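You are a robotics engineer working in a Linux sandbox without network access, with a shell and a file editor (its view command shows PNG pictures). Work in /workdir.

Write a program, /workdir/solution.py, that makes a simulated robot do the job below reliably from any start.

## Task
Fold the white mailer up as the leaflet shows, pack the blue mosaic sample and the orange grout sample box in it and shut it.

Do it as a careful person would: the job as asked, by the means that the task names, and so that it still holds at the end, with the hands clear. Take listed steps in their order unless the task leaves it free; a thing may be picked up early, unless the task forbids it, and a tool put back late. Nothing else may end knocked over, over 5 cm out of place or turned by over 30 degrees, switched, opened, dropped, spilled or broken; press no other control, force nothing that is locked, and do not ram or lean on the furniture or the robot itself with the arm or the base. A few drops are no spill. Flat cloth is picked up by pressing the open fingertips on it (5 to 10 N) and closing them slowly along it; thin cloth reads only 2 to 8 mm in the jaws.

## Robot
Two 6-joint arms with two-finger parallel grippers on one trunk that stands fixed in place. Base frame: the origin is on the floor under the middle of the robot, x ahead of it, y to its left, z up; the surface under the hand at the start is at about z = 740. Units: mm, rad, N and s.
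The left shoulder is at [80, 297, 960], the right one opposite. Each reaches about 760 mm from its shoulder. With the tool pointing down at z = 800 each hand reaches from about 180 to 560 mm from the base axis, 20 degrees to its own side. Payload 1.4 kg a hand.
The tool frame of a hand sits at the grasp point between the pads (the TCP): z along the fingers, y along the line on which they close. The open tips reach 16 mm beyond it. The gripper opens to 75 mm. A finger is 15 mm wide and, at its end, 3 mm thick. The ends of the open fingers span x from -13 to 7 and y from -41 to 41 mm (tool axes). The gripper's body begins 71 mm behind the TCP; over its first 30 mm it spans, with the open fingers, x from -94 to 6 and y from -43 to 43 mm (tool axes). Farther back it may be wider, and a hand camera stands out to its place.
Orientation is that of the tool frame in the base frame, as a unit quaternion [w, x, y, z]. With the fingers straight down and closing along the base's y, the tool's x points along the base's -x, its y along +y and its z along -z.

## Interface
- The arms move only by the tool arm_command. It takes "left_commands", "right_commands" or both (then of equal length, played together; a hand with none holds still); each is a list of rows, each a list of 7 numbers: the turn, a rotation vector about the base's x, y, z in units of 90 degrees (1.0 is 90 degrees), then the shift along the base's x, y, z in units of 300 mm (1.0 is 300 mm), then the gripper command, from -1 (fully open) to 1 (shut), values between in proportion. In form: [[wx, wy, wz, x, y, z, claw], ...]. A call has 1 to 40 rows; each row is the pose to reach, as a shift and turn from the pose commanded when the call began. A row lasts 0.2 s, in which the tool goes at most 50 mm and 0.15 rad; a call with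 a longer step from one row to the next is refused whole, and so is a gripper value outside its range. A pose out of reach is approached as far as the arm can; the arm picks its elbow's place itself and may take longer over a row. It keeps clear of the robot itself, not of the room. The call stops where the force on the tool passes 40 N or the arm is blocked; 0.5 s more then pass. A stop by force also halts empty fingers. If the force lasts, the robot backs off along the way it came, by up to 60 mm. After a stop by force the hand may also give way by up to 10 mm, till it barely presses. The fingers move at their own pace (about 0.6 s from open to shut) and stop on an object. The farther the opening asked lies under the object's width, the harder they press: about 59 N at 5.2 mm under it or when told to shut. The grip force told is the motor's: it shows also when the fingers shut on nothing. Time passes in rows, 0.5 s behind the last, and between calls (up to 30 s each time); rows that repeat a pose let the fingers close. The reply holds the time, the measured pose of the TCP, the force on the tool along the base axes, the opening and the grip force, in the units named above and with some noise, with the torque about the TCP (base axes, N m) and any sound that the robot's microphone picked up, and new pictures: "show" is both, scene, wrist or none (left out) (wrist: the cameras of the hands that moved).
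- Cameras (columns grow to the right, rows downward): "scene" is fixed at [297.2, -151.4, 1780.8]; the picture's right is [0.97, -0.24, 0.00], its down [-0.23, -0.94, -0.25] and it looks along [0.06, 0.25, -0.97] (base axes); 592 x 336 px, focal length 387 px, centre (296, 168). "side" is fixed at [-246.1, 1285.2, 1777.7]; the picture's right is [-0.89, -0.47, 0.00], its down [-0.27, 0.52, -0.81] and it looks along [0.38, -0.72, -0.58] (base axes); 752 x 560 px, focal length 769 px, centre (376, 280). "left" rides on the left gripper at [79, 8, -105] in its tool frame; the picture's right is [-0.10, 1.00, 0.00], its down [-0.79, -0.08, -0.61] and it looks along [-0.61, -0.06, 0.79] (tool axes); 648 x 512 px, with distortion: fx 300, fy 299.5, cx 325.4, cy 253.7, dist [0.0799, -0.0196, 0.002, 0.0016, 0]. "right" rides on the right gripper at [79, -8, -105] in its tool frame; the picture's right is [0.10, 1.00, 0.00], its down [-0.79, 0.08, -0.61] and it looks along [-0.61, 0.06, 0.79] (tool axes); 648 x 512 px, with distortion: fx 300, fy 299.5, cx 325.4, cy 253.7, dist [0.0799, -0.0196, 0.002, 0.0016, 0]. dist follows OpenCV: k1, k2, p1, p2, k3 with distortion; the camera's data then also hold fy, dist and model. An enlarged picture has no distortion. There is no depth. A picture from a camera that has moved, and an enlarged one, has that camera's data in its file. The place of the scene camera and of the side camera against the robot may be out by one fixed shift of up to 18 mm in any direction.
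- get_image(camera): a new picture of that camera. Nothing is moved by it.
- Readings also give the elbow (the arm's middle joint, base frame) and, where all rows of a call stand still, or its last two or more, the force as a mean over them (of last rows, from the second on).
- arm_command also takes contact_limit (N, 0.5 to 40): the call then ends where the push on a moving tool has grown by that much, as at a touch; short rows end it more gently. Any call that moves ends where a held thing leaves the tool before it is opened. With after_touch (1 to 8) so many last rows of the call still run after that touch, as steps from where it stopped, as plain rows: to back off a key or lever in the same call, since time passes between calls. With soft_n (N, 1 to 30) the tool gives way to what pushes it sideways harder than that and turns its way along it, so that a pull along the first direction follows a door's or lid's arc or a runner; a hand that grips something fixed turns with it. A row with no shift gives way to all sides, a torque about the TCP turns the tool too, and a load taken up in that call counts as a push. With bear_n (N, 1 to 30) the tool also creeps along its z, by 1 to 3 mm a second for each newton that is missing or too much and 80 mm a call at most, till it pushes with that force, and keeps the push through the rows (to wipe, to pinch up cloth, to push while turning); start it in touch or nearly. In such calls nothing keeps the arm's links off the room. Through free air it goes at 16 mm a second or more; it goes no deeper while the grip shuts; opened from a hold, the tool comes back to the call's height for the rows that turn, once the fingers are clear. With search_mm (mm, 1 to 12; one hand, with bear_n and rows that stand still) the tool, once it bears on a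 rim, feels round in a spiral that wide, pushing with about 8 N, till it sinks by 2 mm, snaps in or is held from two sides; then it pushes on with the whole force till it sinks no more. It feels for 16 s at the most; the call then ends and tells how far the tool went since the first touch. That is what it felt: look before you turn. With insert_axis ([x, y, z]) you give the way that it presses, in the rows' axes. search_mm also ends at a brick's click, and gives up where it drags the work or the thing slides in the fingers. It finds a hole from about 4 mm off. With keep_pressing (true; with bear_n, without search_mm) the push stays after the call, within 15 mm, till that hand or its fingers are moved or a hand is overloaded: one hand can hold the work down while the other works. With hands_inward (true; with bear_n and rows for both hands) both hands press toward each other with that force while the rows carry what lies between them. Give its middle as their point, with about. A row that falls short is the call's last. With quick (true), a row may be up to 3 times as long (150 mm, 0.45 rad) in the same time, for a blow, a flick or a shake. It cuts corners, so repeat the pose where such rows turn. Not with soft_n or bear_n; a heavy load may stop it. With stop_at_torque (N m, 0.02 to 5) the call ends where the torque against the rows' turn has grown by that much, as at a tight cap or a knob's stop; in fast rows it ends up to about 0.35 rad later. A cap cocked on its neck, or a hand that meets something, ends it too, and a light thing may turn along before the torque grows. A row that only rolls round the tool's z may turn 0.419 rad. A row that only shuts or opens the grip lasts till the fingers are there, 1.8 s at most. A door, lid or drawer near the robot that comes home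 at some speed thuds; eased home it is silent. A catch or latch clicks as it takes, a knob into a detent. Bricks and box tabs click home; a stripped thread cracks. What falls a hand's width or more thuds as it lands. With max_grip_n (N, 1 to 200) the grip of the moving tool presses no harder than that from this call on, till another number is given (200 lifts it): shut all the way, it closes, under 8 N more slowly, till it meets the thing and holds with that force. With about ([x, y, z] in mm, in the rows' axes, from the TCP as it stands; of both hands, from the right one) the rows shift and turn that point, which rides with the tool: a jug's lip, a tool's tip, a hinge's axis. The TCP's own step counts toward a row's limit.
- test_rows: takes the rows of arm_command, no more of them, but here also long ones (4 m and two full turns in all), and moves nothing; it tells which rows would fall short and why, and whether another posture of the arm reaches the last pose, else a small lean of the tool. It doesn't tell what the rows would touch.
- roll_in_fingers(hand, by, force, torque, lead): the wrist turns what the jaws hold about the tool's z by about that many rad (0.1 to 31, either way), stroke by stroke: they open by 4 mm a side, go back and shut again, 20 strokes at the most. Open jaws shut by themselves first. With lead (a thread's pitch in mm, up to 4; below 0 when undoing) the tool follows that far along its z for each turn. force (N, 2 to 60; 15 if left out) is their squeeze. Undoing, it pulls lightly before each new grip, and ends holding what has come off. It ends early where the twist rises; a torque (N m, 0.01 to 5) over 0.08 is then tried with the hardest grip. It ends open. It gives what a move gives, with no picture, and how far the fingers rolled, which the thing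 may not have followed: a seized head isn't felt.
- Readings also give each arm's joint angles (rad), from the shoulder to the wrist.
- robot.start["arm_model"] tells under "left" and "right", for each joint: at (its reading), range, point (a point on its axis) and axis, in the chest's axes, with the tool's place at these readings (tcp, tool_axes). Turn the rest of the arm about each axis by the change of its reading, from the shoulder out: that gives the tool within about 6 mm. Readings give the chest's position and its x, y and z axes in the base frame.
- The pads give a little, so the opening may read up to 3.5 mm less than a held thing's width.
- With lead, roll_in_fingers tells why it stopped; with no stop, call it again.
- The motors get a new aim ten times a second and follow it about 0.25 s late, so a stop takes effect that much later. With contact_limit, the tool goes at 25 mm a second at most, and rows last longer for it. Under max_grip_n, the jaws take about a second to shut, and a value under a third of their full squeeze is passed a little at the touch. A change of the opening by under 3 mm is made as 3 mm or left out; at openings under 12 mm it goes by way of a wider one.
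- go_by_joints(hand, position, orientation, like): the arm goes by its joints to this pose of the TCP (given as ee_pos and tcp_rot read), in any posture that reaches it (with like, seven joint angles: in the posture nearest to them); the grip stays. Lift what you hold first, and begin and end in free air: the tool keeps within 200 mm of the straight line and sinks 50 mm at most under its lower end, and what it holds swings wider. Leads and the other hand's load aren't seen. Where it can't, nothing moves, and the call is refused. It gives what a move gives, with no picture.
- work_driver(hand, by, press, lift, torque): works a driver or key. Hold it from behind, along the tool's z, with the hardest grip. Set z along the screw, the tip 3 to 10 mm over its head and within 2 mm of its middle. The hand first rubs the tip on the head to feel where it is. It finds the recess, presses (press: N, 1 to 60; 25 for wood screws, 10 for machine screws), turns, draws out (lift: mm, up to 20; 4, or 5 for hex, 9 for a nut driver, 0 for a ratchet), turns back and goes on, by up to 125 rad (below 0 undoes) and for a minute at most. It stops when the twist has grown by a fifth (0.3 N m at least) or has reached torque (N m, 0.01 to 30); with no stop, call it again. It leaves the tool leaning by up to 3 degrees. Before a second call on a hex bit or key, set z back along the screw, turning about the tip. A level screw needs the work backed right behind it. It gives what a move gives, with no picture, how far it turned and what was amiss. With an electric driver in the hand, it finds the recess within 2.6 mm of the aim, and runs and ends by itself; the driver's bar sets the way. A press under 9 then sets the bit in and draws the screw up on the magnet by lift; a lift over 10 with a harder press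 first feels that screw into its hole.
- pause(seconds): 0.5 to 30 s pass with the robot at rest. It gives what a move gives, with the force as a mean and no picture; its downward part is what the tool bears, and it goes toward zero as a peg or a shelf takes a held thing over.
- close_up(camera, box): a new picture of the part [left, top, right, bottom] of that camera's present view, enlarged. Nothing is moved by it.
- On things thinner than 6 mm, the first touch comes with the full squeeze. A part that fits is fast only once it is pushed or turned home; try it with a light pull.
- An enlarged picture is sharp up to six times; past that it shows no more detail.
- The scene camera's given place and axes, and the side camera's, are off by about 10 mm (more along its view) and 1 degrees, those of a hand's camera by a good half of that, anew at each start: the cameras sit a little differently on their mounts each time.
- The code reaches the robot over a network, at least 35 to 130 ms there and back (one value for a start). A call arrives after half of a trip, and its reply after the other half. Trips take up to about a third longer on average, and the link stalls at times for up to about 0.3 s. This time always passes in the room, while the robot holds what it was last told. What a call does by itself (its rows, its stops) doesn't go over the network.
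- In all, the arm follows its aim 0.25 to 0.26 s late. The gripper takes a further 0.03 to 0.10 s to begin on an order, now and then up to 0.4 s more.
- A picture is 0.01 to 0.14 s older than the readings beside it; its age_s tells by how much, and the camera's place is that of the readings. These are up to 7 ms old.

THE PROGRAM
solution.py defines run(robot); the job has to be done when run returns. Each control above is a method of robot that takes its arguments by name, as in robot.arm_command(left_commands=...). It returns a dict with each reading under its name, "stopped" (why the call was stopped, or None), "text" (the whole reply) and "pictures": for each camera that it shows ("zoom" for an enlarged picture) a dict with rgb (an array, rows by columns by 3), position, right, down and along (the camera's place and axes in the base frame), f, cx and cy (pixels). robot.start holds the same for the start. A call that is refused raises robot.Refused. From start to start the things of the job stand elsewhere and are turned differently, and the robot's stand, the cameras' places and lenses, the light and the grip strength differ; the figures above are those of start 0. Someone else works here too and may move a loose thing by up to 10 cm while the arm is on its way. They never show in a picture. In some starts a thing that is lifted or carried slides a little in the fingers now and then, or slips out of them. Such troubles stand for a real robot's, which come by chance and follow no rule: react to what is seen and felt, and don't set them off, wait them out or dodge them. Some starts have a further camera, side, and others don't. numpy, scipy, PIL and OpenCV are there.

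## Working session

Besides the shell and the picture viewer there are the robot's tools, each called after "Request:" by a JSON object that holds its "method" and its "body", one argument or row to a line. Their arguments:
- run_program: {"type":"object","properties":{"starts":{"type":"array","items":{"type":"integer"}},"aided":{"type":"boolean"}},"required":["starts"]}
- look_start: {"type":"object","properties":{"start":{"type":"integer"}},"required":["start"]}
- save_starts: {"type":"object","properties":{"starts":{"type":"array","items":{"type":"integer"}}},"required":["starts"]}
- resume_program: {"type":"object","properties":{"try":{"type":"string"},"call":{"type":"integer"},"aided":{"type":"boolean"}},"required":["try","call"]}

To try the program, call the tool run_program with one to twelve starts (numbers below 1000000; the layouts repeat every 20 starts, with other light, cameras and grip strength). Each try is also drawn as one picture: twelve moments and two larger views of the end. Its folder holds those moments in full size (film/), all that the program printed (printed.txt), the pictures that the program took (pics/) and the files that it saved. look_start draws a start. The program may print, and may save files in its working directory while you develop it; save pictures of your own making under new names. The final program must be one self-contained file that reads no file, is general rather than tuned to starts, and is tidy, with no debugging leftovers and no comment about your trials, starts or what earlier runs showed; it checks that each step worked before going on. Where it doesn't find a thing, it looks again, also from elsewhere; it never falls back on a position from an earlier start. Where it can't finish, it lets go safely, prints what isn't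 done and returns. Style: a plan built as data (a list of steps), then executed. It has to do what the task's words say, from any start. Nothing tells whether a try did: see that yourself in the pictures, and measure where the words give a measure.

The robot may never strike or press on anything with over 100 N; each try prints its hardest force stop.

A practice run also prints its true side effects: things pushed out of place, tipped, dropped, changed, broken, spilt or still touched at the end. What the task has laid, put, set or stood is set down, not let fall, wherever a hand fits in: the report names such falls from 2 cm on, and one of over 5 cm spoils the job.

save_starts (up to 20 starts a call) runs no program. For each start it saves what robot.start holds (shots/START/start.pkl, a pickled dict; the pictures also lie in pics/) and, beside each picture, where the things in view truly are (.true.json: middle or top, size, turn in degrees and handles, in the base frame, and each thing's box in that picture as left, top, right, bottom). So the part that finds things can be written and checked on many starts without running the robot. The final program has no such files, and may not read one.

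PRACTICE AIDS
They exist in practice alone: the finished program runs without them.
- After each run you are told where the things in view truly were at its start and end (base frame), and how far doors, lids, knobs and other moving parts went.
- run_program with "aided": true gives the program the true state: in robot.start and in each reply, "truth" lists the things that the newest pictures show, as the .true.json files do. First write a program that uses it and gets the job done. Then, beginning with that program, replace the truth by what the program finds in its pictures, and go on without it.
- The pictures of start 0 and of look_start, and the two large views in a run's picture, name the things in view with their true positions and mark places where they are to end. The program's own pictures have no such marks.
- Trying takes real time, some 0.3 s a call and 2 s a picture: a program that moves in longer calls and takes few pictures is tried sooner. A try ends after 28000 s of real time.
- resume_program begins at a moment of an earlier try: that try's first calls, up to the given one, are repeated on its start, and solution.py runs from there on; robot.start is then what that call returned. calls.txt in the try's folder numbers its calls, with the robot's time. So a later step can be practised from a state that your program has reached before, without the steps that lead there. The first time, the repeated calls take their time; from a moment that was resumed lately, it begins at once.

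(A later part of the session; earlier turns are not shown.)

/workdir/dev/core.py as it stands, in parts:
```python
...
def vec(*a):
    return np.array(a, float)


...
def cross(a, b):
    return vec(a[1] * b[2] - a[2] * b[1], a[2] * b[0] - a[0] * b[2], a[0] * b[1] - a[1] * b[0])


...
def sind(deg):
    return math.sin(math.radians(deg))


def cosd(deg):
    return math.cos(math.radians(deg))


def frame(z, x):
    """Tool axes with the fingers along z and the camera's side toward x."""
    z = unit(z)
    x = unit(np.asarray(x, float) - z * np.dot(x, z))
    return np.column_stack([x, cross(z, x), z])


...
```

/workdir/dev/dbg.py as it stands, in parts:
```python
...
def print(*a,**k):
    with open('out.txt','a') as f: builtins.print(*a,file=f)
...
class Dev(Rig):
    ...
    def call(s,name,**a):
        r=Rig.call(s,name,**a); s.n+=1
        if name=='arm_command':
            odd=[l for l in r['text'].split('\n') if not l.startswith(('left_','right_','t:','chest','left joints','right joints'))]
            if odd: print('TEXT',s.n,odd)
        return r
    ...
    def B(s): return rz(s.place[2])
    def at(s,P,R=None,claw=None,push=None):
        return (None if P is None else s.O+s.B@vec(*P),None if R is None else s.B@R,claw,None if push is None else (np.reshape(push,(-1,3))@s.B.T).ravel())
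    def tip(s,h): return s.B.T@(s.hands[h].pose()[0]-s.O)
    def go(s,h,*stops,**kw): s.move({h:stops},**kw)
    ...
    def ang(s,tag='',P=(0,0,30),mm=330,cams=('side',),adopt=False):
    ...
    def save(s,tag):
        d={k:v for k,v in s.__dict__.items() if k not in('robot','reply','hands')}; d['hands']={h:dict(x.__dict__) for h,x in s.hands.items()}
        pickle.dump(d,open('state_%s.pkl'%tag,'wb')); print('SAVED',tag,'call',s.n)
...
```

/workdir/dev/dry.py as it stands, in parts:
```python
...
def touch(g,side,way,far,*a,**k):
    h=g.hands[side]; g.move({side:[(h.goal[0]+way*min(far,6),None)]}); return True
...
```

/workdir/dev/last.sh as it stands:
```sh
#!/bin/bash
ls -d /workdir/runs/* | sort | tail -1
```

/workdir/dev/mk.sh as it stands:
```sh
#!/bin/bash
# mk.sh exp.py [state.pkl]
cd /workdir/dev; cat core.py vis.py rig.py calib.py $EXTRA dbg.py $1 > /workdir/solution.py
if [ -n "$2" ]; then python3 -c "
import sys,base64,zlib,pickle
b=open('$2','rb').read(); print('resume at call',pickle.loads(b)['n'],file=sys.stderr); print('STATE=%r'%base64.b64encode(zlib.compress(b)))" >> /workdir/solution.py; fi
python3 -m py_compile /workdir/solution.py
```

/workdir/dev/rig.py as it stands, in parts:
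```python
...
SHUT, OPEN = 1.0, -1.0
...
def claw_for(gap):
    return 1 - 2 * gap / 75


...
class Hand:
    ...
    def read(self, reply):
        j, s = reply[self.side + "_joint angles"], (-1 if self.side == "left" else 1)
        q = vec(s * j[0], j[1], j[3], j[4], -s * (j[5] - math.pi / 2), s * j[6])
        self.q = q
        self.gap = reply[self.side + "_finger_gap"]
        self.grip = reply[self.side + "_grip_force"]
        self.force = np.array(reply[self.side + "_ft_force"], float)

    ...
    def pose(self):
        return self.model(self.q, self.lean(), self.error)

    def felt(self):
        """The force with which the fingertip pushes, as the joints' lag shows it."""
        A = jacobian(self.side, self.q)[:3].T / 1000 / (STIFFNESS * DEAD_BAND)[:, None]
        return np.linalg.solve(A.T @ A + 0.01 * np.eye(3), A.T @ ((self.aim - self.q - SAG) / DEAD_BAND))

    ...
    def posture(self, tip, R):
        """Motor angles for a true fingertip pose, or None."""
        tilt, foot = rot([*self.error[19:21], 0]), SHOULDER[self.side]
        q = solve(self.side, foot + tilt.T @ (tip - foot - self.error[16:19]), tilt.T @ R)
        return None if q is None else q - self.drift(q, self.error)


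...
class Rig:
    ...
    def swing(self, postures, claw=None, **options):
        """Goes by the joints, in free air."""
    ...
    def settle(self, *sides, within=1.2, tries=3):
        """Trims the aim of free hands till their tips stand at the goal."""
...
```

```bash
cd /workdir/dev; cat > e12.py <<'E'
DN=vec(0,0,-1)
def exp(g):
    X=-90; x=g.hands['left']
    def RL(a): return frame([0,sind(a),-cosd(a)],[-1,0,0])
    def u(a): return vec(0,cosd(a),sind(a))
    def mid(P,a,gap): return vec(*P)+u(a)*gap/2   # P inner tip
    def W(ni,no,a=0,gap=75):
        return np.r_[0,0,-ni-no,cross(-u(a)*gap/2,vec(0,0,-ni))+cross(u(a)*gap/2,vec(0,0,-no))]
    def tips():
        y=g.B.T@x.pose()[1][:,1]; y*=np.sign(y[1]); return g.tip('left')+y*x.gap/2,g.tip('left')-y*x.gap/2,np.degrees(np.arcsin(y[2]))
    def rep(t):
        o,i,a=tips(); print(g.n,t,'outer',o,'inner',i,'tilt %.1f'%a,'gap',x.gap,'grip',x.grip,'F',g.B.T@x.felt())
    A=-2.3
    g.swing({'left':x.posture(*g.at(mid([X,87,70],A,75),RL(A))[:2])},OPEN)
    g.go('left',g.at(mid([X,87,12],A,75))); g.settle('left'); rep('hover')
    g.touch('left',DN,15,4); rep('touch')
    g.go('left',g.at(None,push=W(12,4))); rep('press'); g.call('get_image',camera='left'); g.save('a')
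    g.go('left',g.at(None,claw=claw_for(66)),rest=3); rep('close')
    P=tips()[1]
    for a in range(2,60,4):
        gap=min(66,math.hypot(60*cosd(a*1.15)+100-P[1],60*sind(a*1.15))-4)
        g.go('left',g.at(mid(P,a,x.gap),RL(a),claw=claw_for(gap),push=W(13,-0.5,a,x.gap)),turn=1.5); rep('a%d'%a)
        if x.grip<0.5: break
        if a%12==10: g.ang(P=(-60,100,20),mm=250)
    g.ang(P=(-60,100,20),mm=250); g.save('b')
    g.go('left',g.at(None,claw=OPEN),rest=3); g.ang(P=(-60,100,20),mm=250); g.call('pause',seconds=10); g.ang(P=(-60,100,20),mm=250)
E
./mk.sh e12.py ../runs/007_start3/state_cal.pkl && python3 dry.py
```

```text
dry ok 0.2sresume at call 20
```

Request:
{"method": "resume_program", "body": {
  "try": "007_start3",
  "call": 20,
  "aided": true
}}

```text
start 3: the program ran to its end; ended at 99 s after 24 calls; force stops 0; side effects: sample mailer front is still touched; picture: runs/030_start3/film.png
truly, at the start (base frame, mm): white mailer middle [397.0, 145.0, 741.0], turned -91.0 degrees; blue mosaic sample middle [439.0, -185.0, 760.0], turned -83.0 degrees; white mailer inside top [401.0, 145.0, 743.0], turned -91.0 degrees; orange grout sample box middle [528.0, -176.0, 761.0], turned -88.0 degrees; white mailer front wall middle [302.0, 147.0, 741.0], turned to 0.0 degrees (shut 90.0, open 0.0); white mailer left front ear middle [305.0, 275.0, 741.0], turned to -0.0 degrees (shut 90.0, open 0.0); white mailer left outer wall middle [400.0, 280.0, 741.0], turned to 0.0 degrees (shut 90.0, open 0.0); white mailer left wall top middle [400.0, 314.0, 741.0], turned to 0.0 degrees (shut 90.0, open 0.0); white mailer back wall middle [493.0, 143.0, 741.0], turned to -0.0 degrees (shut 90.0, open 0.0); white mailer left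 back ear middle [494.0, 271.0, 741.0], turned to 0.0 degrees (shut 90.0, open 0.0); white mailer right front ear middle [300.0, 18.0, 741.0], turned to -0.0 degrees (shut 90.0, open 0.0); white mailer left inner wall middle [401.0, 349.0, 741.0], turned to 0.0 degrees (shut 90.0, open 0.0); white mailer right outer wall middle [394.0, 10.0, 741.0], turned to 0.0 degrees (shut 90.0, open 0.0); blue work shorts middle [514.0, -368.0, 772.0], its own corners (two of the hem, then the upper outer ends) [[554.0, -320.0, 741.0], [444.0, -340.0, 741.0], [427.0, -317.0, 766.0], [557.0, -277.0, 745.0]], the middle of its top edge [429.0, -360.0, 785.0], 20% lying open; white mailer right wall top middle [393.0, -25.0, 741.0], turned to 0.0 degrees (shut 90.0, open 0.0); white mailer right back ear middle [489.0, 14.0, 741.0], turned to 0.0 degrees (shut 90.0, open 0.0)
truly, at the end (base frame, mm): white mailer middle [397.0, 143.0, 742.0], turned -91.0 degrees; blue mosaic sample middle [439.0, -185.0, 760.0], turned -83.0 degrees; white mailer inside top [401.0, 143.0, 743.0], turned -91.0 degrees; orange grout sample box middle [528.0, -176.0, 761.0], turned -88.0 degrees; white mailer left front ear middle [305.0, 274.0, 742.0], turned to 1.9 degrees (shut 90.0, open 0.0); white mailer left outer wall middle [400.0, 278.0, 742.0], turned to 0.0 degrees (shut 90.0, open 0.0); white mailer left wall top middle [400.0, 313.0, 742.0], turned to -0.0 degrees (shut 90.0, open 0.0); white mailer left inner wall middle [401.0, 348.0, 742.0], turned to -0.0 degrees (shut 90.0, open 0.0); white mailer front wall middle [302.0, 145.0, 742.0], turned to 0.0 degrees (shut 90.0, open 0.0); white mailer left back ear middle [494.0, 270.0, 742.0], turned to 0.0 degrees (shut 90.0, open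 0.0); white mailer back wall middle [493.0, 142.0, 742.0], turned to -0.0 degrees (shut 90.0, open 0.0); white mailer right front ear middle [301.0, 17.0, 742.0], turned to 0.0 degrees (shut 90.0, open 0.0); white mailer right outer wall middle [395.0, 8.0, 742.0], turned to -0.0 degrees (shut 90.0, open 0.0); white mailer left lid wing middle [590.0, 256.0, 742.0], turned to 0.0 degrees (shut 90.0, open 0.0); white mailer lid middle [587.0, 140.0, 742.0], turned to 0.0 degrees (shut 90.0, open 0.0); white mailer right wall top middle [394.0, -26.0, 742.0], turned to -0.0 degrees (shut 90.0, open 0.0)
truly, parts that move: white mailer front wall turns from 90 (shut) to 0 (open) degrees: 0 at the start, 0 to 0 on the way, 0 at the end; white mailer left front ear turns from 90 (shut) to 0 (open) degrees: -0 at the start, -0 to 17.6 on the way, 1.9 at the end; white mailer left outer wall turns from 90 (shut) to 0 (open) degrees: 0 at the start, 0 to 0 on the way, 0 at the end; white mailer left wall top turns from 90 (shut) to 0 (open) degrees: 0 at the start, 0 to 0 on the way, -0 at the end; white mailer back wall turns from 90 (shut) to 0 (open) degrees: -0 at the start, -0 to -0 on the way, -0 at the end; white mailer left back ear turns from 90 (shut) to 0 (open) degrees: 0 at the start, 0 to 0 on the way, 0 at the end; white mailer right front ear turns from 90 (shut) to 0 (open) degrees: -0 at the start, -0 to -0 on the way, 0 at the end; white mailer left inner wall turns from 90 (shut) to 0 (open) degrees: 0 at the start, 0 to 0 on the way, -0 at the end
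```

```bash
cd /workdir/dev; cat $(./last.sh)/out.txt
```

```text
25 hover outer [-92.  161.6   8.3] inner [-91.2  86.7  11.4] tilt -2.3 gap 75.0 grip 0.0 F [-0.   0.1  1.8]
31 touch outer [-90.4 161.6   1.3] inner [-89.6  86.8   4.4] tilt -2.4 gap 74.9 grip 0.0 F [-0.4  0.3 -5.6]
32 press outer [-90.6 161.5   0.8] inner [-89.7  86.9   3.4] tilt -2.1 gap 74.7 grip 0.1 F [  0.3   1.2 -12.7]
SAVED a call 33
34 close outer [-90.4 159.6   1.1] inner [-89.5  92.7   3.3] tilt -1.8 gap 66.9 grip 6.8 F [ 0.4  1.  -9.8]
35 a2 outer [-90.3 158.2   5.6] inner [-89.7  94.9   3.5] tilt 1.9 gap 63.4 grip 3.9 F [ 0.5  2.1 -7.9]
36 a6 outer [-90.8 157.4  10.2] inner [-90.3  94.4   3.2] tilt 6.3 gap 63.4 grip 2.7 F [  0.4   1.7 -10.3]
37 a10 outer [-89.9 156.5  14.8] inner [-89.4  94.5   3.6] tilt 10.3 gap 63.0 grip 2.2 F [ 0.5  1.4 -9.4]
38  box (array([ 0., -2.,  0.]), 742.0, 0) LFE=14
39 a14 outer [-90.2 155.5  19. ] inner [-89.8  94.5   3.7] tilt 14.1 gap 62.9 grip 0.3 F [ 0.8  0.9 -8.2]
40  box (array([ 0., -2.,  0.]), 742.0, 0) LFE=18
SAVED b call 40
42  box (array([ 0., -2.,  0.]), 742.0, 0) LFE=2
44  box (array([ 0., -2.,  0.]), 742.0, 0) LFE=2
```

```bash
cd /workdir/dev; python3 - <<'E'
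s=open('e12.py').read()
a=s.index("    A=-2.3"); 
s=s[:a]+'''    c=75
    while x.grip<2 and c>62:
        c-=3.2; g.go('left',g.at(None,claw=claw_for(c),push=W(15,2)),rest=3); rep('close')
    P=tips()[1]
    for a in range(2,60,4):
        g.go('left',g.at(mid(P,a,x.gap),RL(a),push=W(15,-0.5,a,x.gap)),turn=2); rep('a%d'%a)
        if x.grip<1.5:
            c-=3.2; g.go('left',g.at(None,claw=claw_for(c)),rest=3); rep('close'); P[1]=tips()[1][1]
            if x.grip<1.5: break
        if a%16==2: g.ang(P=(-60,100,20),mm=250)
    g.ang(P=(-60,100,20),mm=250); g.save('b')
    g.go('left',g.at(None,claw=OPEN),rest=3); g.ang(P=(-60,100,20),mm=250); g.call('pause',seconds=10); g.ang(P=(-60,100,20),mm=250)
'''
open('e13.py','w').write(s)
E
./mk.sh e13.py ../runs/030_start3/state_a.pkl && python3 dry.py
```

```text
dry ok 0.1sresume at call 33
```

Request:
{"method": "resume_program", "body": {
  "try": "030_start3",
  "call": 33,
  "aided": true
}}

```text
start 3: the program ran to its end; ended at 98 s after 11 calls; force stops 0; side effects: sample mailer front is still touched; picture: runs/031_start3/film.png
truly, at the start (base frame, mm): white mailer middle [397.0, 145.0, 741.0], turned -91.0 degrees; blue mosaic sample middle [439.0, -185.0, 760.0], turned -83.0 degrees; white mailer inside top [401.0, 145.0, 743.0], turned -91.0 degrees; orange grout sample box middle [528.0, -176.0, 761.0], turned -88.0 degrees; white mailer front wall middle [302.0, 147.0, 741.0], turned to 0.0 degrees (shut 90.0, open 0.0); white mailer left front ear middle [305.0, 275.0, 741.0], turned to -0.0 degrees (shut 90.0, open 0.0); white mailer left outer wall middle [400.0, 280.0, 741.0], turned to 0.0 degrees (shut 90.0, open 0.0); white mailer left wall top middle [400.0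, 314.0, 741.0], turned to 0.0 degrees (shut 90.0, open 0.0); white mailer back wall middle [493.0, 143.0, 741.0], turned to -0.0 degrees (shut 90.0, open 0.0); white mailer left back ear middle [494.0, 271.0, 741.0], turned to 0.0 degrees (shut 90.0, open 0.0); white mailer right front ear middle [300.0, 18.0, 741.0], turned to -0.0 degrees (shut 90.0, open 0.0); white mailer left inner wall middle [401.0, 349.0, 741.0], turned to 0.0 degrees (shut 90.0, open 0.0); white mailer right outer wall middle [394.0, 10.0, 741.0], turned to 0.0 degrees (shut 90.0, open 0.0); blue work shorts middle [514.0, -368.0, 772.0], its own corners (two of the hem, then the upper outer ends) [[554.0, -320.0, 741.0], [444.0, -340.0, 741.0], [427.0, -317.0, 766.0], [557.0, -277.0, 745.0]], the middle of its top edge [429.0, -360.0, 785.0], 20% lying open; white mailer right wall top middle [393.0, -25.0, 741.0], turned to 0.0 degrees (shut 90.0, open 0.0); white mailer right back ear middle [489.0, 14.0, 741.0], turned to 0.0 degrees (shut 90.0, open 0.0)
truly, at the end (base frame, mm): white mailer middle [397.0, 145.0, 742.0], turned -91.0 degrees; blue mosaic sample middle [439.0, -185.0, 760.0], turned -83.0 degrees; white mailer inside top [401.0, 145.0, 743.0], turned -91.0 degrees; orange grout sample box middle [528.0, -176.0, 761.0], turned -88.0 degrees; white mailer left front ear middle [305.0, 275.0, 742.0], turned to 0.1 degrees (shut 90.0, open 0.0); white mailer left outer wall middle [400.0, 280.0, 742.0], turned to 0.0 degrees (shut 90.0, open 0.0); white mailer left wall top middle [400.0, 315.0, 742.0], turned to -0.0 degrees (shut 90.0, open 0.0); white mailer left inner wall middle [401.0, 349.0, 742.0], turned to -0.0 degrees (shut 90.0, open 0.0); white mailer front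 wall middle [302.0, 147.0, 742.0], turned to -0.0 degrees (shut 90.0, open 0.0); white mailer left back ear middle [494.0, 271.0, 742.0], turned to 0.0 degrees (shut 90.0, open 0.0); white mailer back wall middle [493.0, 143.0, 742.0], turned to -0.0 degrees (shut 90.0, open 0.0); white mailer right front ear middle [300.0, 18.0, 742.0], turned to 0.0 degrees (shut 90.0, open 0.0); white mailer right outer wall middle [394.0, 10.0, 742.0], turned to -0.0 degrees (shut 90.0, open 0.0); white mailer left lid wing middle [590.0, 256.0, 742.0], turned to 0.0 degrees (shut 90.0, open 0.0); white mailer lid middle [586.0, 141.0, 742.0], turned to 0.0 degrees (shut 90.0, open 0.0); white mailer right wall top middle [393.0, -25.0, 742.0], turned to -0.0 degrees (shut 90.0, open 0.0)
truly, parts that move: white mailer front wall turns from 90 (shut) to 0 (open) degrees: 0 at the start, 0 to 0 on the way, -0 at the end; white mailer left front ear turns from 90 (shut) to 0 (open) degrees: -0 at the start, -0 to 14.3 on the way, 0.1 at the end; white mailer left outer wall turns from 90 (shut) to 0 (open) degrees: 0 at the start, 0 to 0 on the way, 0 at the end; white mailer left wall top turns from 90 (shut) to 0 (open) degrees: 0 at the start, 0 to 0 on the way, -0 at the end; white mailer back wall turns from 90 (shut) to 0 (open) degrees: -0 at the start, -0 to -0 on the way, -0 at the end; white mailer left back ear turns from 90 (shut) to 0 (open) degrees: 0 at the start, 0 to 0 on the way, 0 at the end; white mailer right front ear turns from 90 (shut) to 0 (open) degrees: -0 at the start, -0 to -0 on the way, 0 at the end; white mailer left inner wall turns from 90 (shut) to 0 (open) degrees: 0 at the start, 0 to 0 on the way, -0 at the end
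```

```bash
cd /workdir/dev; cat $(./last.sh)/out.txt
```

```text
34 close outer [-90.6 160.8   0.8] inner [-89.7  88.3   3.3] tilt -2.0 gap 72.5 grip 4.9 F [  0.5   2.1 -10.8]
35 a2 outer [-90.6 160.5   5.7] inner [-89.7  88.2   3.4] tilt 1.9 gap 72.3 grip 4.3 F [ 0.6  2.7 -9.4]
36  box (array([0., 0., 0.]), 742.0, 0) LFE=5
37 a6 outer [-91.3 160.1  10.5] inner [-90.5  88.3   3.2] tilt 5.8 gap 72.2 grip 2.9 F [  0.6   2.4 -10.2]
38 a10 outer [-90.5 159.2  15.5] inner [-89.5  88.4   3.6] tilt 9.6 gap 71.8 grip 1.1 F [ 0.7  2.1 -9.8]
39 close outer [-90.  157.2  15.5] inner [-89.4  89.6   3.7] tilt 10.0 gap 68.6 grip 0.0 F [  1.    2.5 -11.5]
40  box (array([0., 0., 0.]), 742.0, 0) 
SAVED b call 40
42  box (array([0., 0., 0.]), 742.0, 0) 
44  box (array([0., 0., 0.]), 742.0, 0) 
```

```bash
cd /workdir/dev; python3 - <<'E'
s=open('e12.py').read()
a=s.index("    A=-2.3"); 
s=s[:a]+'''    c=75
    while x.grip<2 and c>62:
        c-=3.2; g.go('left',g.at(None,claw=claw_for(c),push=W(22,2)),rest=3); rep('close')
    P=tips()[1]
    for a in range(1,60,3):
        g.go('left',g.at(mid(P,a,x.gap),RL(a),push=W(22,-0.5,a,x.gap)),turn=1.5); rep('a%d'%a)
        if x.grip<4.5:
            c-=3.2; g.go('left',g.at(None,claw=claw_for(c)),rest=3); rep('close'); P[1]=tips()[1][1]
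            if x.grip<1.5 or P[1]>96: break
        if a%15==1: g.ang(P=(-60,100,20),mm=250)
    g.ang(P=(-60,100,20),mm=250); g.save('b')
    g.go('left',g.at(None,claw=OPEN),rest=3); g.ang(P=(-60,100,20),mm=250); g.call('pause',seconds=10); g.ang(P=(-60,100,20),mm=250)
'''
open('e13.py','w').write(s)
E
./mk.sh e13.py ../runs/030_start3/state_a.pkl && python3 dry.py
```

```text
dry ok 0.2sresume at call 33
```

Request:
{"method": "resume_program", "body": {
  "try": "030_start3",
  "call": 33,
  "aided": true
}}

```text
start 3: the program ran to its end; ended at 104 s after 15 calls; force stops 0; side effects: sample mailer front is still touched; picture: runs/032_start3/film.png
truly, at the start (base frame, mm): white mailer middle [397.0, 145.0, 741.0], turned -91.0 degrees; blue mosaic sample middle [439.0, -185.0, 760.0], turned -83.0 degrees; white mailer inside top [401.0, 145.0, 743.0], turned -91.0 degrees; orange grout sample box middle [528.0, -176.0, 761.0], turned -88.0 degrees; white mailer front wall middle [302.0, 147.0, 741.0], turned to 0.0 degrees (shut 90.0, open 0.0); white mailer left front ear middle [305.0, 275.0, 741.0], turned to -0.0 degrees (shut 90.0, open 0.0); white mailer left outer wall middle [400.0, 280.0, 741.0], turned to 0.0 degrees (shut 90.0, open 0.0); white mailer left wall top middle [400.0, 314.0, 741.0], turned to 0.0 degrees (shut 90.0, open 0.0); white mailer back wall middle [493.0, 143.0, 741.0], turned to -0.0 degrees (shut 90.0, open 0.0); white mailer left back ear middle [494.0, 271.0, 741.0], turned to 0.0 degrees (shut 90.0, open 0.0); white mailer right front ear middle [300.0, 18.0, 741.0], turned to -0.0 degrees (shut 90.0, open 0.0); white mailer left inner wall middle [401.0, 349.0, 741.0], turned to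 0.0 degrees (shut 90.0, open 0.0); white mailer right outer wall middle [394.0, 10.0, 741.0], turned to 0.0 degrees (shut 90.0, open 0.0); blue work shorts middle [514.0, -368.0, 772.0], its own corners (two of the hem, then the upper outer ends) [[554.0, -320.0, 741.0], [444.0, -340.0, 741.0], [427.0, -317.0, 766.0], [557.0, -277.0, 745.0]], the middle of its top edge [429.0, -360.0, 785.0], 20% lying open; white mailer right wall top middle [393.0, -25.0, 741.0], turned to 0.0 degrees (shut 90.0, open 0.0); white mailer right back ear middle [489.0, 14.0, 741.0], turned to 0.0 degrees (shut 90.0, open 0.0)
truly, at the end (base frame, mm): white mailer middle [397.0, 143.0, 742.0], turned -91.0 degrees; blue mosaic sample middle [439.0, -185.0, 760.0], turned -83.0 degrees; white mailer inside top [401.0, 143.0, 743.0], turned -91.0 degrees; orange grout sample box middle [528.0, -176.0, 761.0], turned -88.0 degrees; white mailer left front ear middle [305.0, 274.0, 744.0], turned to 4.2 degrees (shut 90.0, open 0.0); white mailer left outer wall middle [399.0, 278.0, 742.0], turned to 0.0 degrees (shut 90.0, open 0.0); white mailer left wall top middle [400.0, 313.0, 742.0], turned to -0.0 degrees (shut 90.0, open 0.0); white mailer left inner wall middle [401.0, 348.0, 742.0], turned to -0.0 degrees (shut 90.0, open 0.0); white mailer front wall middle [302.0, 145.0, 742.0], turned to -0.0 degrees (shut 90.0, open 0.0); white mailer left back ear middle [494.0, 271.0, 742.0], turned to 0.0 degrees (shut 90.0, open 0.0); white mailer back wall middle [493.0, 142.0, 742.0], turned to -0.0 degrees (shut 90.0, open 0.0); white mailer right front ear middle [301.0, 16.0, 742.0], turned to 0.0 degrees (shut 90.0, open 0.0); white mailer right outer wall middle [395.0, 9.0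, 742.0], turned to -0.0 degrees (shut 90.0, open 0.0); white mailer left lid wing middle [590.0, 256.0, 742.0], turned to 0.0 degrees (shut 90.0, open 0.0); white mailer lid middle [587.0, 140.0, 742.0], turned to 0.0 degrees (shut 90.0, open 0.0); white mailer right wall top middle [394.0, -26.0, 742.0], turned to -0.0 degrees (shut 90.0, open 0.0)
truly, parts that move: white mailer front wall turns from 90 (shut) to 0 (open) degrees: 0 at the start, 0 to 0 on the way, -0 at the end; white mailer left front ear turns from 90 (shut) to 0 (open) degrees: -0 at the start, -0 to 21.2 on the way, 4.2 at the end; white mailer left outer wall turns from 90 (shut) to 0 (open) degrees: 0 at the start, 0 to 0 on the way, 0 at the end; white mailer left wall top turns from 90 (shut) to 0 (open) degrees: 0 at the start, 0 to 0 on the way, -0 at the end; white mailer back wall turns from 90 (shut) to 0 (open) degrees: -0 at the start, -0 to -0 on the way, -0 at the end; white mailer left back ear turns from 90 (shut) to 0 (open) degrees: 0 at the start, 0 to 0 on the way, 0 at the end; white mailer right front ear turns from 90 (shut) to 0 (open) degrees: -0 at the start, -0 to -0 on the way, 0 at the end; white mailer left inner wall turns from 90 (shut) to 0 (open) degrees: 0 at the start, 0 to 0 on the way, -0 at the end
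```

```bash
cd /workdir/dev; cat $(./last.sh)/out.txt
```

```text
34 close outer [-90.4 161.2   0.4] inner [-89.6  88.8   2.7] tilt -1.8 gap 72.5 grip 5.0 F [  0.6   3.2 -16.9]
35 a1 outer [-91.1 161.3   3.5] inner [-90.3  89.    2.3] tilt 0.9 gap 72.3 grip 4.2 F [  0.3   3.8 -18.6]
36 close outer [-90.8 160.2   4.1] inner [-90.2  90.1   2.8] tilt 1.0 gap 70.1 grip 9.5 F [  0.7   4.  -18.5]
37  box (array([0., 0., 0.]), 742.0, 0) LFE=4
38 a4 outer [-90.3 160.    7.6] inner [-89.6  90.2   2.8] tilt 3.9 gap 69.9 grip 8.4 F [  0.5   3.6 -19.1]
39 a7 outer [-91.  159.2  11.4] inner [-90.4  89.9   3. ] tilt 6.9 gap 69.8 grip 7.6 F [  0.9   3.2 -15.6]
40 a10 outer [-90.7 158.7  14.3] inner [-90.1  90.3   2.9] tilt 9.5 gap 69.4 grip 6.9 F [  0.9   2.9 -16. ]
41 a13 outer [-90.1 157.1  18. ] inner [-89.5  89.4   3.2] tilt 12.3 gap 69.3 grip 5.3 F [  1.1   2.6 -15.5]
42 a16 outer [-89.8 155.8  21.7] inner [-89.1  89.4   3.3] tilt 15.5 gap 69.0 grip 3.4 F [  1.3   2.3 -15.5]
43 close outer [-89.1 154.4  21.5] inner [-88.5  92.4   3.8] tilt 16.0 gap 64.5 grip 0.1 F [  1.4   2.2 -15. ]
44  box (array([ 0., -2.,  0.]), 742.0, 0) LFE=4
SAVED b call 44
46  box (array([ 0., -2.,  0.]), 742.0, 0) LFE=4
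48  box (array([ 0., -2.,  0.]), 742.0, 0) LFE=4
```

```bash
cd /workdir/dev; python3 - <<'E'
s=open('e12.py').read()
a=s.index("    A=-2.3"); 
s=s[:a]+'''    A=-2.5; c=66
    g.swing({'left':x.posture(*g.at(mid([X,97,70],A,c),RL(A))[:2])},claw_for(c))
    g.go('left',g.at(mid([X,97,12],A,c))); g.settle('left'); rep('hover')
    g.touch('left',DN,15,4); rep('touch')
    g.go('left',g.at(None,push=W(22,3,0,c))); rep('press'); g.save('a')
    while x.grip<2 and c>55:
        c-=3.2; g.go('left',g.at(None,claw=claw_for(c)),rest=3); rep('close')
    L=vec(0,-6,0,0,0,0)
    g.go('left',g.at(None,push=W(24,2,0,c)+L)); rep('lean')
    if x.grip<10: c-=3.2; g.go('left',g.at(None,claw=claw_for(c)),rest=3); rep('close')
    P=tips()[1]
    for a in range(1,60,4):
        g.go('left',g.at(mid(P,a,x.gap),RL(a),push=W(22,-0.5,a,x.gap)+L+[0,0,0,6*x.gap/2*sind(a),0,0]),turn=1.5); rep('a%d'%a)
        if a%12==1: g.ang(P=(-60,100,20),mm=250)
        if x.grip<.7: break
    g.ang(P=(-60,100,20),mm=250); g.save('b')
    g.go('left',g.at(None,claw=OPEN),rest=3); g.ang(P=(-60,100,20),mm=250); g.call('pause',seconds=10); g.ang(P=(-60,100,20),mm=250)
'''
open('e13.py','w').write(s)
E
./mk.sh e13.py ../runs/007_start3/state_cal.pkl && python3 dry.py
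```

```text
dry ok 0.2sresume at call 20
```

Request:
{"method": "resume_program", "body": {
  "try": "007_start3",
  "call": 20,
  "aided": true
}}

```text
start 3: the program ran to its end; ended at 110 s after 34 calls; force stops 0; side effects: sample mailer front is still touched; picture: runs/033_start3/film.png
truly, at the start (base frame, mm): white mailer middle [397.0, 145.0, 741.0], turned -91.0 degrees; blue mosaic sample middle [439.0, -185.0, 760.0], turned -83.0 degrees; white mailer inside top [401.0, 145.0, 743.0], turned -91.0 degrees; orange grout sample box middle [528.0, -176.0, 761.0], turned -88.0 degrees; white mailer front wall middle [302.0, 147.0, 741.0], turned to 0.0 degrees (shut 90.0, open 0.0); white mailer left front ear middle [305.0, 275.0, 741.0], turned to -0.0 degrees (shut 90.0, open 0.0); white mailer left outer wall middle [400.0, 280.0, 741.0], turned to 0.0 degrees (shut 90.0, open 0.0); white mailer left wall top middle [400.0, 314.0, 741.0], turned to 0.0 degrees (shut 90.0, open 0.0); white mailer back wall middle [493.0, 143.0, 741.0], turned to -0.0 degrees (shut 90.0, open 0.0); white mailer left back ear middle [494.0, 271.0, 741.0], turned to 0.0 degrees (shut 90.0, open 0.0); white mailer right front ear middle [300.0, 18.0, 741.0], turned to -0.0 degrees (shut 90.0, open 0.0); white mailer left inner wall middle [401.0, 349.0, 741.0], turned to 0.0 degrees (shut 90.0, open 0.0); white mailer right outer wall middle [394.0, 10.0, 741.0], turned to 0.0 degrees (shut 90.0, open 0.0); blue work shorts middle [514.0, -368.0, 772.0], its own corners (two of the hem, then the upper outer ends) [[554.0, -320.0, 741.0], [444.0, -340.0, 741.0], [427.0, -317.0, 766.0], [557.0, -277.0, 745.0]], the middle of its top edge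 [429.0, -360.0, 785.0], 20% lying open; white mailer right wall top middle [393.0, -25.0, 741.0], turned to 0.0 degrees (shut 90.0, open 0.0); white mailer right back ear middle [489.0, 14.0, 741.0], turned to 0.0 degrees (shut 90.0, open 0.0)
truly, at the end (base frame, mm): white mailer middle [397.0, 146.0, 742.0], turned -91.0 degrees; blue mosaic sample middle [439.0, -185.0, 760.0], turned -83.0 degrees; white mailer inside top [401.0, 146.0, 743.0], turned -91.0 degrees; orange grout sample box middle [528.0, -176.0, 761.0], turned -88.0 degrees; white mailer left front ear middle [306.0, 275.0, 749.0], turned to 15.8 degrees (shut 90.0, open 0.0); white mailer left outer wall middle [400.0, 281.0, 742.0], turned to 0.0 degrees (shut 90.0, open 0.0); white mailer left wall top middle [401.0, 315.0, 742.0], turned to -0.0 degrees (shut 90.0, open 0.0); white mailer front wall middle [301.0, 148.0, 742.0], turned to -0.0 degrees (shut 90.0, open 0.0); white mailer left inner wall middle [402.0, 350.0, 742.0], turned to -0.0 degrees (shut 90.0, open 0.0); white mailer left back ear middle [494.0, 272.0, 742.0], turned to 0.0 degrees (shut 90.0, open 0.0); white mailer back wall middle [492.0, 143.0, 742.0], turned to -0.0 degrees (shut 90.0, open 0.0); white mailer right front ear middle [299.0, 19.0, 742.0], turned to 0.0 degrees (shut 90.0, open 0.0); white mailer right outer wall middle [393.0, 11.0, 742.0], turned to -0.0 degrees (shut 90.0, open 0.0); white mailer left lid wing middle [590.0, 256.0, 742.0], turned to 0.0 degrees (shut 90.0, open 0.0); white mailer right wall top middle [392.0, -24.0, 742.0], turned to -0.0 degrees (shut 90.0, open 0.0); white mailer lid middle [586.0, 141.0, 742.0], turned to 0.0 degrees (shut 90.0, open 0.0)
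truly, parts that move: white mailer front wall turns from 90 (shut) to 0 (open) degrees: 0 at the start, 0 to 0 on the way, -0 at the end; white mailer left front ear turns from 90 (shut) to 0 (open) degrees: -0 at the start, -0 to 40.9 on the way, 15.8 at the end; white mailer left outer wall turns from 90 (shut) to 0 (open) degrees: 0 at the start, 0 to 0 on the way, 0 at the end; white mailer left wall top turns from 90 (shut) to 0 (open) degrees: 0 at the start, 0 to 0 on the way, -0 at the end; white mailer back wall turns from 90 (shut) to 0 (open) degrees: -0 at the start, -0 to -0 on the way, -0 at the end; white mailer left back ear turns from 90 (shut) to 0 (open) degrees: 0 at the start, 0 to 0 on the way, 0 at the end; white mailer right front ear turns from 90 (shut) to 0 (open) degrees: -0 at the start, -0 to -0 on the way, 0 at the end; white mailer left inner wall turns from 90 (shut) to 0 (open) degrees: 0 at the start, 0 to 0 on the way, -0 at the end
```

```bash
cd /workdir/dev; cat $(./last.sh)/out.txt
```

```text
25 hover outer [-88.4 162.3   8.8] inner [-87.9  96.5  11.6] tilt -2.4 gap 65.9 grip 0.0 F [ 0.1 -0.1  0.9]
31 touch outer [-91.1 163.3   1.1] inner [-90.8  97.4   4. ] tilt -2.5 gap 65.9 grip 0.1 F [-0.2  0.  -4.9]
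32 press outer [-90.4 163.6   0.2] inner [-90.3  97.9   2.6] tilt -2.1 gap 65.8 grip 0.0 F [  0.4   2.7 -20.7]
SAVED a call 32
33 close outer [-90.9 162.7   0.3] inner [-90.7  99.5   2.6] tilt -2.1 gap 63.2 grip 2.4 F [  0.6   2.7 -18. ]
34 lean outer [-90.3 160.8   0.3] inner [-90.   97.7   3.1] tilt -2.5 gap 63.2 grip 2.2 F [  0.8  -2.5 -18.1]
35 close outer [-90.2 160.4   0.3] inner [-90.1  99.5   3. ] tilt -2.5 gap 61.0 grip 10.3 F [  0.8  -2.3 -18.1]
36 a1 outer [-89.8 159.5   3.9] inner [-89.9  98.7   3.4] tilt 0.4 gap 60.8 grip 9.8 F [  0.8  -2.7 -14.9]
37  box (array([0., 1., 0.]), 742.0, 0) LFE=3
38 a5 outer [-90.2 159.1   8. ] inner [-90.   98.6   3.5] tilt 4.3 gap 60.6 grip 8.6 F [  0.9  -3.  -14.4]
39 a9 outer [-90.2 158.3  11.9] inner [-90.1  98.4   3.2] tilt 8.2 gap 60.5 grip 7.5 F [  0.8  -3.  -17.2]
40 a13 outer [-90.6 156.9  15.7] inner [-90.5  97.8   3. ] tilt 12.1 gap 60.5 grip 7.0 F [  1.   -3.4 -15.8]
41  box (array([0., 1., 0.]), 742.0, 0) LFE=16
42 a17 outer [-89.9 155.3  20.3] inner [-89.7  97.5   3.3] tilt 16.4 gap 60.2 grip 6.5 F [  1.   -3.7 -15.8]
43 a21 outer [-89.6 153.5  23.9] inner [-89.3  97.2   3.1] tilt 20.2 gap 60.0 grip 5.1 F [  1.2  -4.1 -15.3]
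44 a25 outer [-89.8 151.2  27.4] inner [-89.4  96.7   2.8] tilt 24.3 gap 59.8 grip 3.9 F [  1.2  -4.3 -15.7]
45  box (array([0., 1., 0.]), 742.0, 0) LFE=28
46 a29 outer [-89.5 149.   31. ] inner [-89.1  96.5   2.9] tilt 28.1 gap 59.5 grip 2.5 F [  1.4  -4.8 -15.6]
47 a33 outer [-89.3 146.7  34.4] inner [-88.9  96.4   2.9] tilt 32.0 gap 59.4 grip 1.7 F [  1.4  -5.2 -15.6]
48 a37 outer [-89.6 143.8  37.5] inner [-89.   96.2   2.6] tilt 36.3 gap 59.0 grip 0.1 F [  1.3  -5.  -16.6]
49  box (array([0., 1., 0.]), 742.0, 0) LFE=41
50  box (array([0., 1., 0.]), 742.0, 0) LFE=41
SAVED b call 50
52  box (array([0., 1., 0.]), 742.0, 0) LFE=16
54  box (array([0., 1., 0.]), 742.0, 0) LFE=16
```

```bash
cd /workdir/dev
python3 - <<'E'
s=open('e12.py').read()
a=s.index("    A=-2.3"); 
s=s[:a]+'''    def ang(t=''): g.ang(t,P=(-60,100,20),mm=250); return g.now.get('LFE',16)
    g.go('left',g.at(None,claw=claw_for(70),push=W(6,0,36,70)),rest=2)
    P=vec(X,98,3.5); c=70; th=16
    for cyc in range(3):
        g.go('left',g.at(mid(P,0,70),RL(0),claw=claw_for(70),push=W(6,0,0,70)),turn=4); rep('back'); th=ang()
        c=60*cosd(th)+1.5*sind(th)+2+3
        g.go('left',g.at(mid(P,0,c),RL(0),claw=claw_for(c),push=W(15,0,0,c)),rest=2)
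        if th<35:
          while x.grip<4:
            c-=3.2; g.go('left',g.at(mid(P,0,c),claw=claw_for(c)),rest=2)
          rep('grip'); ang()
          for a in range(10,51,10):
            g.go('left',g.at(mid(P,a,x.gap),RL(a),push=W(14,-0.5,a,x.gap)),turn=2)
            if x.grip<3: c-=3.2; g.go('left',g.at(mid(P,a,c),claw=claw_for(c)),rest=2)
          rep('rolled'); ang()
          for a in (40,30,20,10): g.go('left',g.at(mid(P,a,x.gap),RL(a),push=W(10,0,a,x.gap)),turn=4)
        else:
          g.save('c')
          while c>0:
            c=max(c-7,0); g.go('left',g.at(mid(P,0,c),claw=claw_for(c)),rest=1,max_grip_n=200); rep('c'); 
          ang()
          for a in range(10,61,10):
            g.go('left',g.at(mid(P+[0,0,a/20],a,x.gap),RL(a),push=W(6,0,a,x.gap)),turn=3); rep('a%d'%a); ang()
          g.save('d')
          g.go('left',*[g.at(mid(P+[0,0,a/20],a,x.gap),RL(a),push=W(3,0,a,x.gap)) for a in (50,40,30,20,10,0)],turn=4); ang()
          g.go('left',g.at(mid(P,0,70),claw=claw_for(70)),rest=2); ang(); g.call('pause',seconds=20); ang()
          break
'''
open('e14.py','w').write(s)
E
./mk.sh e14.py ../runs/033_start3/state_b.pkl && python3 dry.py
```

```text
dry ok 0.3sresume at call 50
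```

Request:
{"method": "resume_program", "body": {
  "try": "033_start3",
  "call": 50,
  "aided": true
}}

```text
start 3: the program ran to its end; ended at 166 s after 54 calls; force stops 0; side effects: sample mailer front is still touched; sample mailer left front ear is still touched; picture: runs/034_start3/film.png
truly, at the start (base frame, mm): white mailer middle [397.0, 145.0, 741.0], turned -91.0 degrees; blue mosaic sample middle [439.0, -185.0, 760.0], turned -83.0 degrees; white mailer inside top [401.0, 145.0, 743.0], turned -91.0 degrees; orange grout sample box middle [528.0, -176.0, 761.0], turned -88.0 degrees; white mailer front wall middle [302.0, 147.0, 741.0], turned to 0.0 degrees (shut 90.0, open 0.0); white mailer left front ear middle [305.0, 275.0, 741.0], turned to -0.0 degrees (shut 90.0, open 0.0); white mailer left outer wall middle [400.0, 280.0, 741.0], turned to 0.0 degrees (shut 90.0, open 0.0); white mailer left wall top middle [400.0, 314.0, 741.0], turned to 0.0 degrees (shut 90.0, open 0.0); white mailer back wall middle [493.0, 143.0, 741.0], turned to -0.0 degrees (shut 90.0, open 0.0); white mailer left back ear middle [494.0, 271.0, 741.0], turned to 0.0 degrees (shut 90.0, open 0.0); white mailer right front ear middle [300.0, 18.0, 741.0], turned to -0.0 degrees (shut 90.0, open 0.0); white mailer left inner wall middle [401.0, 349.0, 741.0], turned to 0.0 degrees (shut 90.0, open 0.0); white mailer right outer wall middle [394.0, 10.0, 741.0], turned to 0.0 degrees (shut 90.0, open 0.0); blue work shorts middle [514.0, -368.0, 772.0], its own corners (two of the hem, then the upper outer ends) [[554.0, -320.0, 741.0], [444.0, -340.0, 741.0], [427.0, -317.0, 766.0], [557.0, -277.0, 745.0]], the middle of its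 top edge [429.0, -360.0, 785.0], 20% lying open; white mailer right wall top middle [393.0, -25.0, 741.0], turned to 0.0 degrees (shut 90.0, open 0.0); white mailer right back ear middle [489.0, 14.0, 741.0], turned to 0.0 degrees (shut 90.0, open 0.0)
truly, at the end (base frame, mm): white mailer middle [401.0, 122.0, 750.0], turned -90.0 degrees; blue mosaic sample middle [439.0, -185.0, 760.0], turned -83.0 degrees; white mailer inside top [405.0, 122.0, 751.0], turned -90.0 degrees; orange grout sample box middle [528.0, -177.0, 761.0], turned -88.0 degrees; white mailer left front ear middle [309.0, 209.0, 786.0], turned to 110.5 degrees (shut 90.0, open 0.0); white mailer front wall middle [306.0, 122.0, 752.0], turned to 4.2 degrees (shut 90.0, open 0.0); white mailer left outer wall middle [401.0, 257.0, 760.0], turned to 0.0 degrees (shut 90.0, open 0.0); white mailer left wall top middle [401.0, 292.0, 763.0], turned to -0.0 degrees (shut 90.0, open 0.0); white mailer left inner wall middle [401.0, 326.0, 766.0], turned to 0.0 degrees (shut 90.0, open 0.0); white mailer left back ear middle [495.0, 251.0, 760.0], turned to 0.0 degrees (shut 90.0, open 0.0); white mailer back wall middle [497.0, 123.0, 750.0], turned to 0.5 degrees (shut 90.0, open 0.0); white mailer right front ear middle [307.0, -6.0, 744.0], turned to 4.0 degrees (shut 90.0, open 0.0); white mailer right outer wall middle [401.0, -12.0, 741.0], turned to 4.6 degrees (shut 90.0, open 0.0); white mailer right wall top middle [401.0, -47.0, 742.0], turned to 0.2 degrees (shut 90.0, open 0.0); white mailer left lid wing middle [592.0, 238.0, 760.0], turned to 0.0 degrees (shut 90.0, open 0.0); white mailer right back ear middle [496.0, -6.0, 742.0], turned to 4.2 degrees (shut 90.0, open 0.0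)
truly, parts that move: white mailer front wall turns from 90 (shut) to 0 (open) degrees: 0 at the start, -0.1 to 4.2 on the way, 4.2 at the end; white mailer left front ear turns from 90 (shut) to 0 (open) degrees: -0 at the start, -0 to 110.5 on the way, 110.5 at the end; white mailer left outer wall turns from 90 (shut) to 0 (open) degrees: 0 at the start, 0 to 0 on the way, 0 at the end; white mailer left wall top turns from 90 (shut) to 0 (open) degrees: 0 at the start, 0 to 0 on the way, -0 at the end; white mailer back wall turns from 90 (shut) to 0 (open) degrees: -0 at the start, -0 to 0.5 on the way, 0.5 at the end; white mailer left back ear turns from 90 (shut) to 0 (open) degrees: 0 at the start, 0 to 0 on the way, 0 at the end; white mailer right front ear turns from 90 (shut) to 0 (open) degrees: -0 at the start, -0 to 4 on the way, 4 at the end; white mailer left inner wall turns from 90 (shut) to 0 (open) degrees: 0 at the start, 0 to 0 on the way, 0 at the end
```

```bash
cd /workdir/dev; cat $(./last.sh)/out.txt
```

```text
52 back outer [-89.6 170.1   5.2] inner [-89.9 100.    4.3] tilt 0.7 gap 70.1 grip 0.1 F [ 0.1  0.3 -7. ]
53  box (array([0., 1., 0.]), 742.0, 0) LFE=16
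56 grip outer [-90.  160.9   4.3] inner [-90.1 103.3   3.5] tilt 0.9 gap 57.6 grip 5.2 F [  0.4   0.3 -13. ]
57  box (array([-1.,  2., -1.]), 742.0, 0) LFE=16
63 rolled outer [-89.8 134.7  45.5] inner [-89.5 100.3   3.6] tilt 50.6 gap 54.2 grip 6.7 F [  0.7  -1.6 -10.5]
64  box (array([-1.,  2., -1.]), 742.0, 0) LFE=68
69 back outer [-90.1 171.8   4.8] inner [-90.6 101.7   4. ] tilt 0.7 gap 70.1 grip 0.0 F [ 0.1  0.  -5.3]
70  box (array([ 0.,  1., -1.]), 742.0, 0) LFE=25
73 grip outer [-90.6 158.7   4.4] inner [-90.5 104.5   3. ] tilt 1.4 gap 54.2 grip 4.3 F [ -0.1   0.1 -13.8]
74  box (array([-1.,  3., -1.]), 742.0, 0) LFE=26
80 rolled outer [-89.2 131.5  42.1] inner [-89.  100.2   4. ] tilt 50.6 gap 49.3 grip 6.8 F [  0.3  -1.3 -10.9]
81  box (array([-1.,  3., -1.]), 742.0, 0) LFE=81
86 back outer [-90.9 172.3   6. ] inner [-91.1 102.4   4.4] tilt 1.3 gap 69.9 grip 0.1 F [ 0.2 -0.2 -5.8]
87  box (array([-1.,  2., -1.]), 742.0, 0) LFE=41
SAVED c call 88
89 c outer [-90.  153.4   5.1] inner [-90.1 109.2   3.2] tilt 2.4 gap 44.3 grip 0.1 F [ -0.   -0.8 -16.8]
90 c outer [-90.2 146.7   5.1] inner [-90.3 110.    3.5] tilt 2.5 gap 36.8 grip 0.1 F [ -0.1  -0.9 -16.5]
91 c outer [-89.8 140.6   4.8] inner [-90.  110.5   3.1] tilt 3.4 gap 30.2 grip 0.1 F [  0.2  -1.2 -16. ]
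92 c outer [-90.3 133.7   4.8] inner [-90.5 110.3   3.6] tilt 3.0 gap 23.4 grip 0.1 F [  0.2  -1.2 -13. ]
93 c outer [-89.8 126.6   4.1] inner [-90.  110.4   3.3] tilt 2.8 gap 16.2 grip 0.1 F [  0.   -1.2 -14.3]
94 c outer [-89.9 119.    4.2] inner [-89.9 110.8   3.7] tilt 3.3 gap 8.2 grip 0.1 F [  0.3  -1.2 -13.9]
95 c outer [-90.2 112.6   3.8] inner [-90.3 110.4   3.7] tilt 3.1 gap 2.2 grip 59.0 F [  0.1  -1.3 -13.5]
96 c outer [-90.2 112.6   3.6] inner [-90.3 110.5   3.5] tilt 3.4 gap 2.1 grip 58.8 F [  0.4  -1.6 -12.3]
97  box (array([-1., 10., -2.]), 742.0, 0) LFE=94
98 a10 outer [-91.2 106.3   4.3] inner [-91.2 104.5   3.9] tilt 10.8 gap 1.9 grip 58.7 F [ 0.2 -1.3 -2.5]
99  box (array([0., 5., 0.]), 742.0, 0) LFE=100
100 a20 outer [-89.3  96.    5.1] inner [-89.3  93.9   4.4] tilt 17.8 gap 2.2 grip 58.6 F [ 1.   0.  -2.1]
101  box (array([ 2., -4.,  0.]), 742.0, 0) LFE=106
102 a30 outer [-86.6  79.7   5.2] inner [-86.6  77.3   4.2] tilt 22.9 gap 2.6 grip 59.0 F [ 2.3  2.6 -2.1]
103  box (array([  6., -20.,   0.]), 742.0, 0) LFE=109
TEXT 104 ['stops so far: 1', 'stopped in row 5 (left hand): the arm was blocked; the commanded pose is now the measured one']
^^^^^^^^
  File "solution.py", line 509, in go
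    def go(s,h,*stops,**kw): s.move({h:stops},**kw)
                             ~~~~~~^^^^^^^^^^^^^^^^
  File "solution.py", line 314, in move
    self.send({s: a + [a[-1]] * rest for s, a in aims.items()}, **options)
    ~~~~~~~~~^^^^^^^^^^^^^^^^^^^^^^^^^^^^^^^^^^^^^^^^^^^^^^^^^^^^^^^^^^^^^
  File "solution.py", line 500, in send
    try: Rig.send(s,aims,**o)
         ~~~~~~~~^^^^^^^^^^^^
  File "solution.py", line 288, in send
    raise Trouble("the arm was stopped: " + str(reply["stopped"] or reply["text"]))
<run_path>.Trouble: the arm was stopped: stopped in row 5 (left hand): the arm was blocked; the commanded pose is now the measured one
```

```bash
cd /workdir/dev; python3 - <<'E'
s=open('e12.py').read()
a=s.index("    A=-2.3"); 
s=s[:a]+'''    def ang(t=''): g.ang(t,P=(-60,100,20),mm=250,adopt=True); return g.now.get('LFE',16)
    P=vec(X,98,3.5)
    for cyc,(a,hold) in enumerate(((0,0),(0,0),(0,30),(21,0),(21,0),(21,30))):
        g.go('left',g.at(mid(P,a,60),RL(a),claw=claw_for(60),push=W(6,0,a,60)),turn=4)
        g.go('left',*[g.at(mid(P,a,c),claw=claw_for(c)) for c in range(55,-1,-5)],rest=2); ang('shut %d %d'%(a,hold))
        if hold: g.call('pause',seconds=hold)
        g.go('left',*[g.at(mid(P,a,c),claw=claw_for(c)) for c in range(5,61,5)],rest=2); ang('  open')
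    g.call('pause',seconds=30); ang('later'); g.call('pause',seconds=30); ang('later')
    g.go('left',g.at(mid(P+[0,0,80],a,60),push=[0,0,0])); ang('free')
'''
open('e15.py','w').write(s)
E
./mk.sh e15.py ../runs/034_start3/state_c.pkl && python3 dry.py
```

```text
dry ok 0.3sresume at call 88
```

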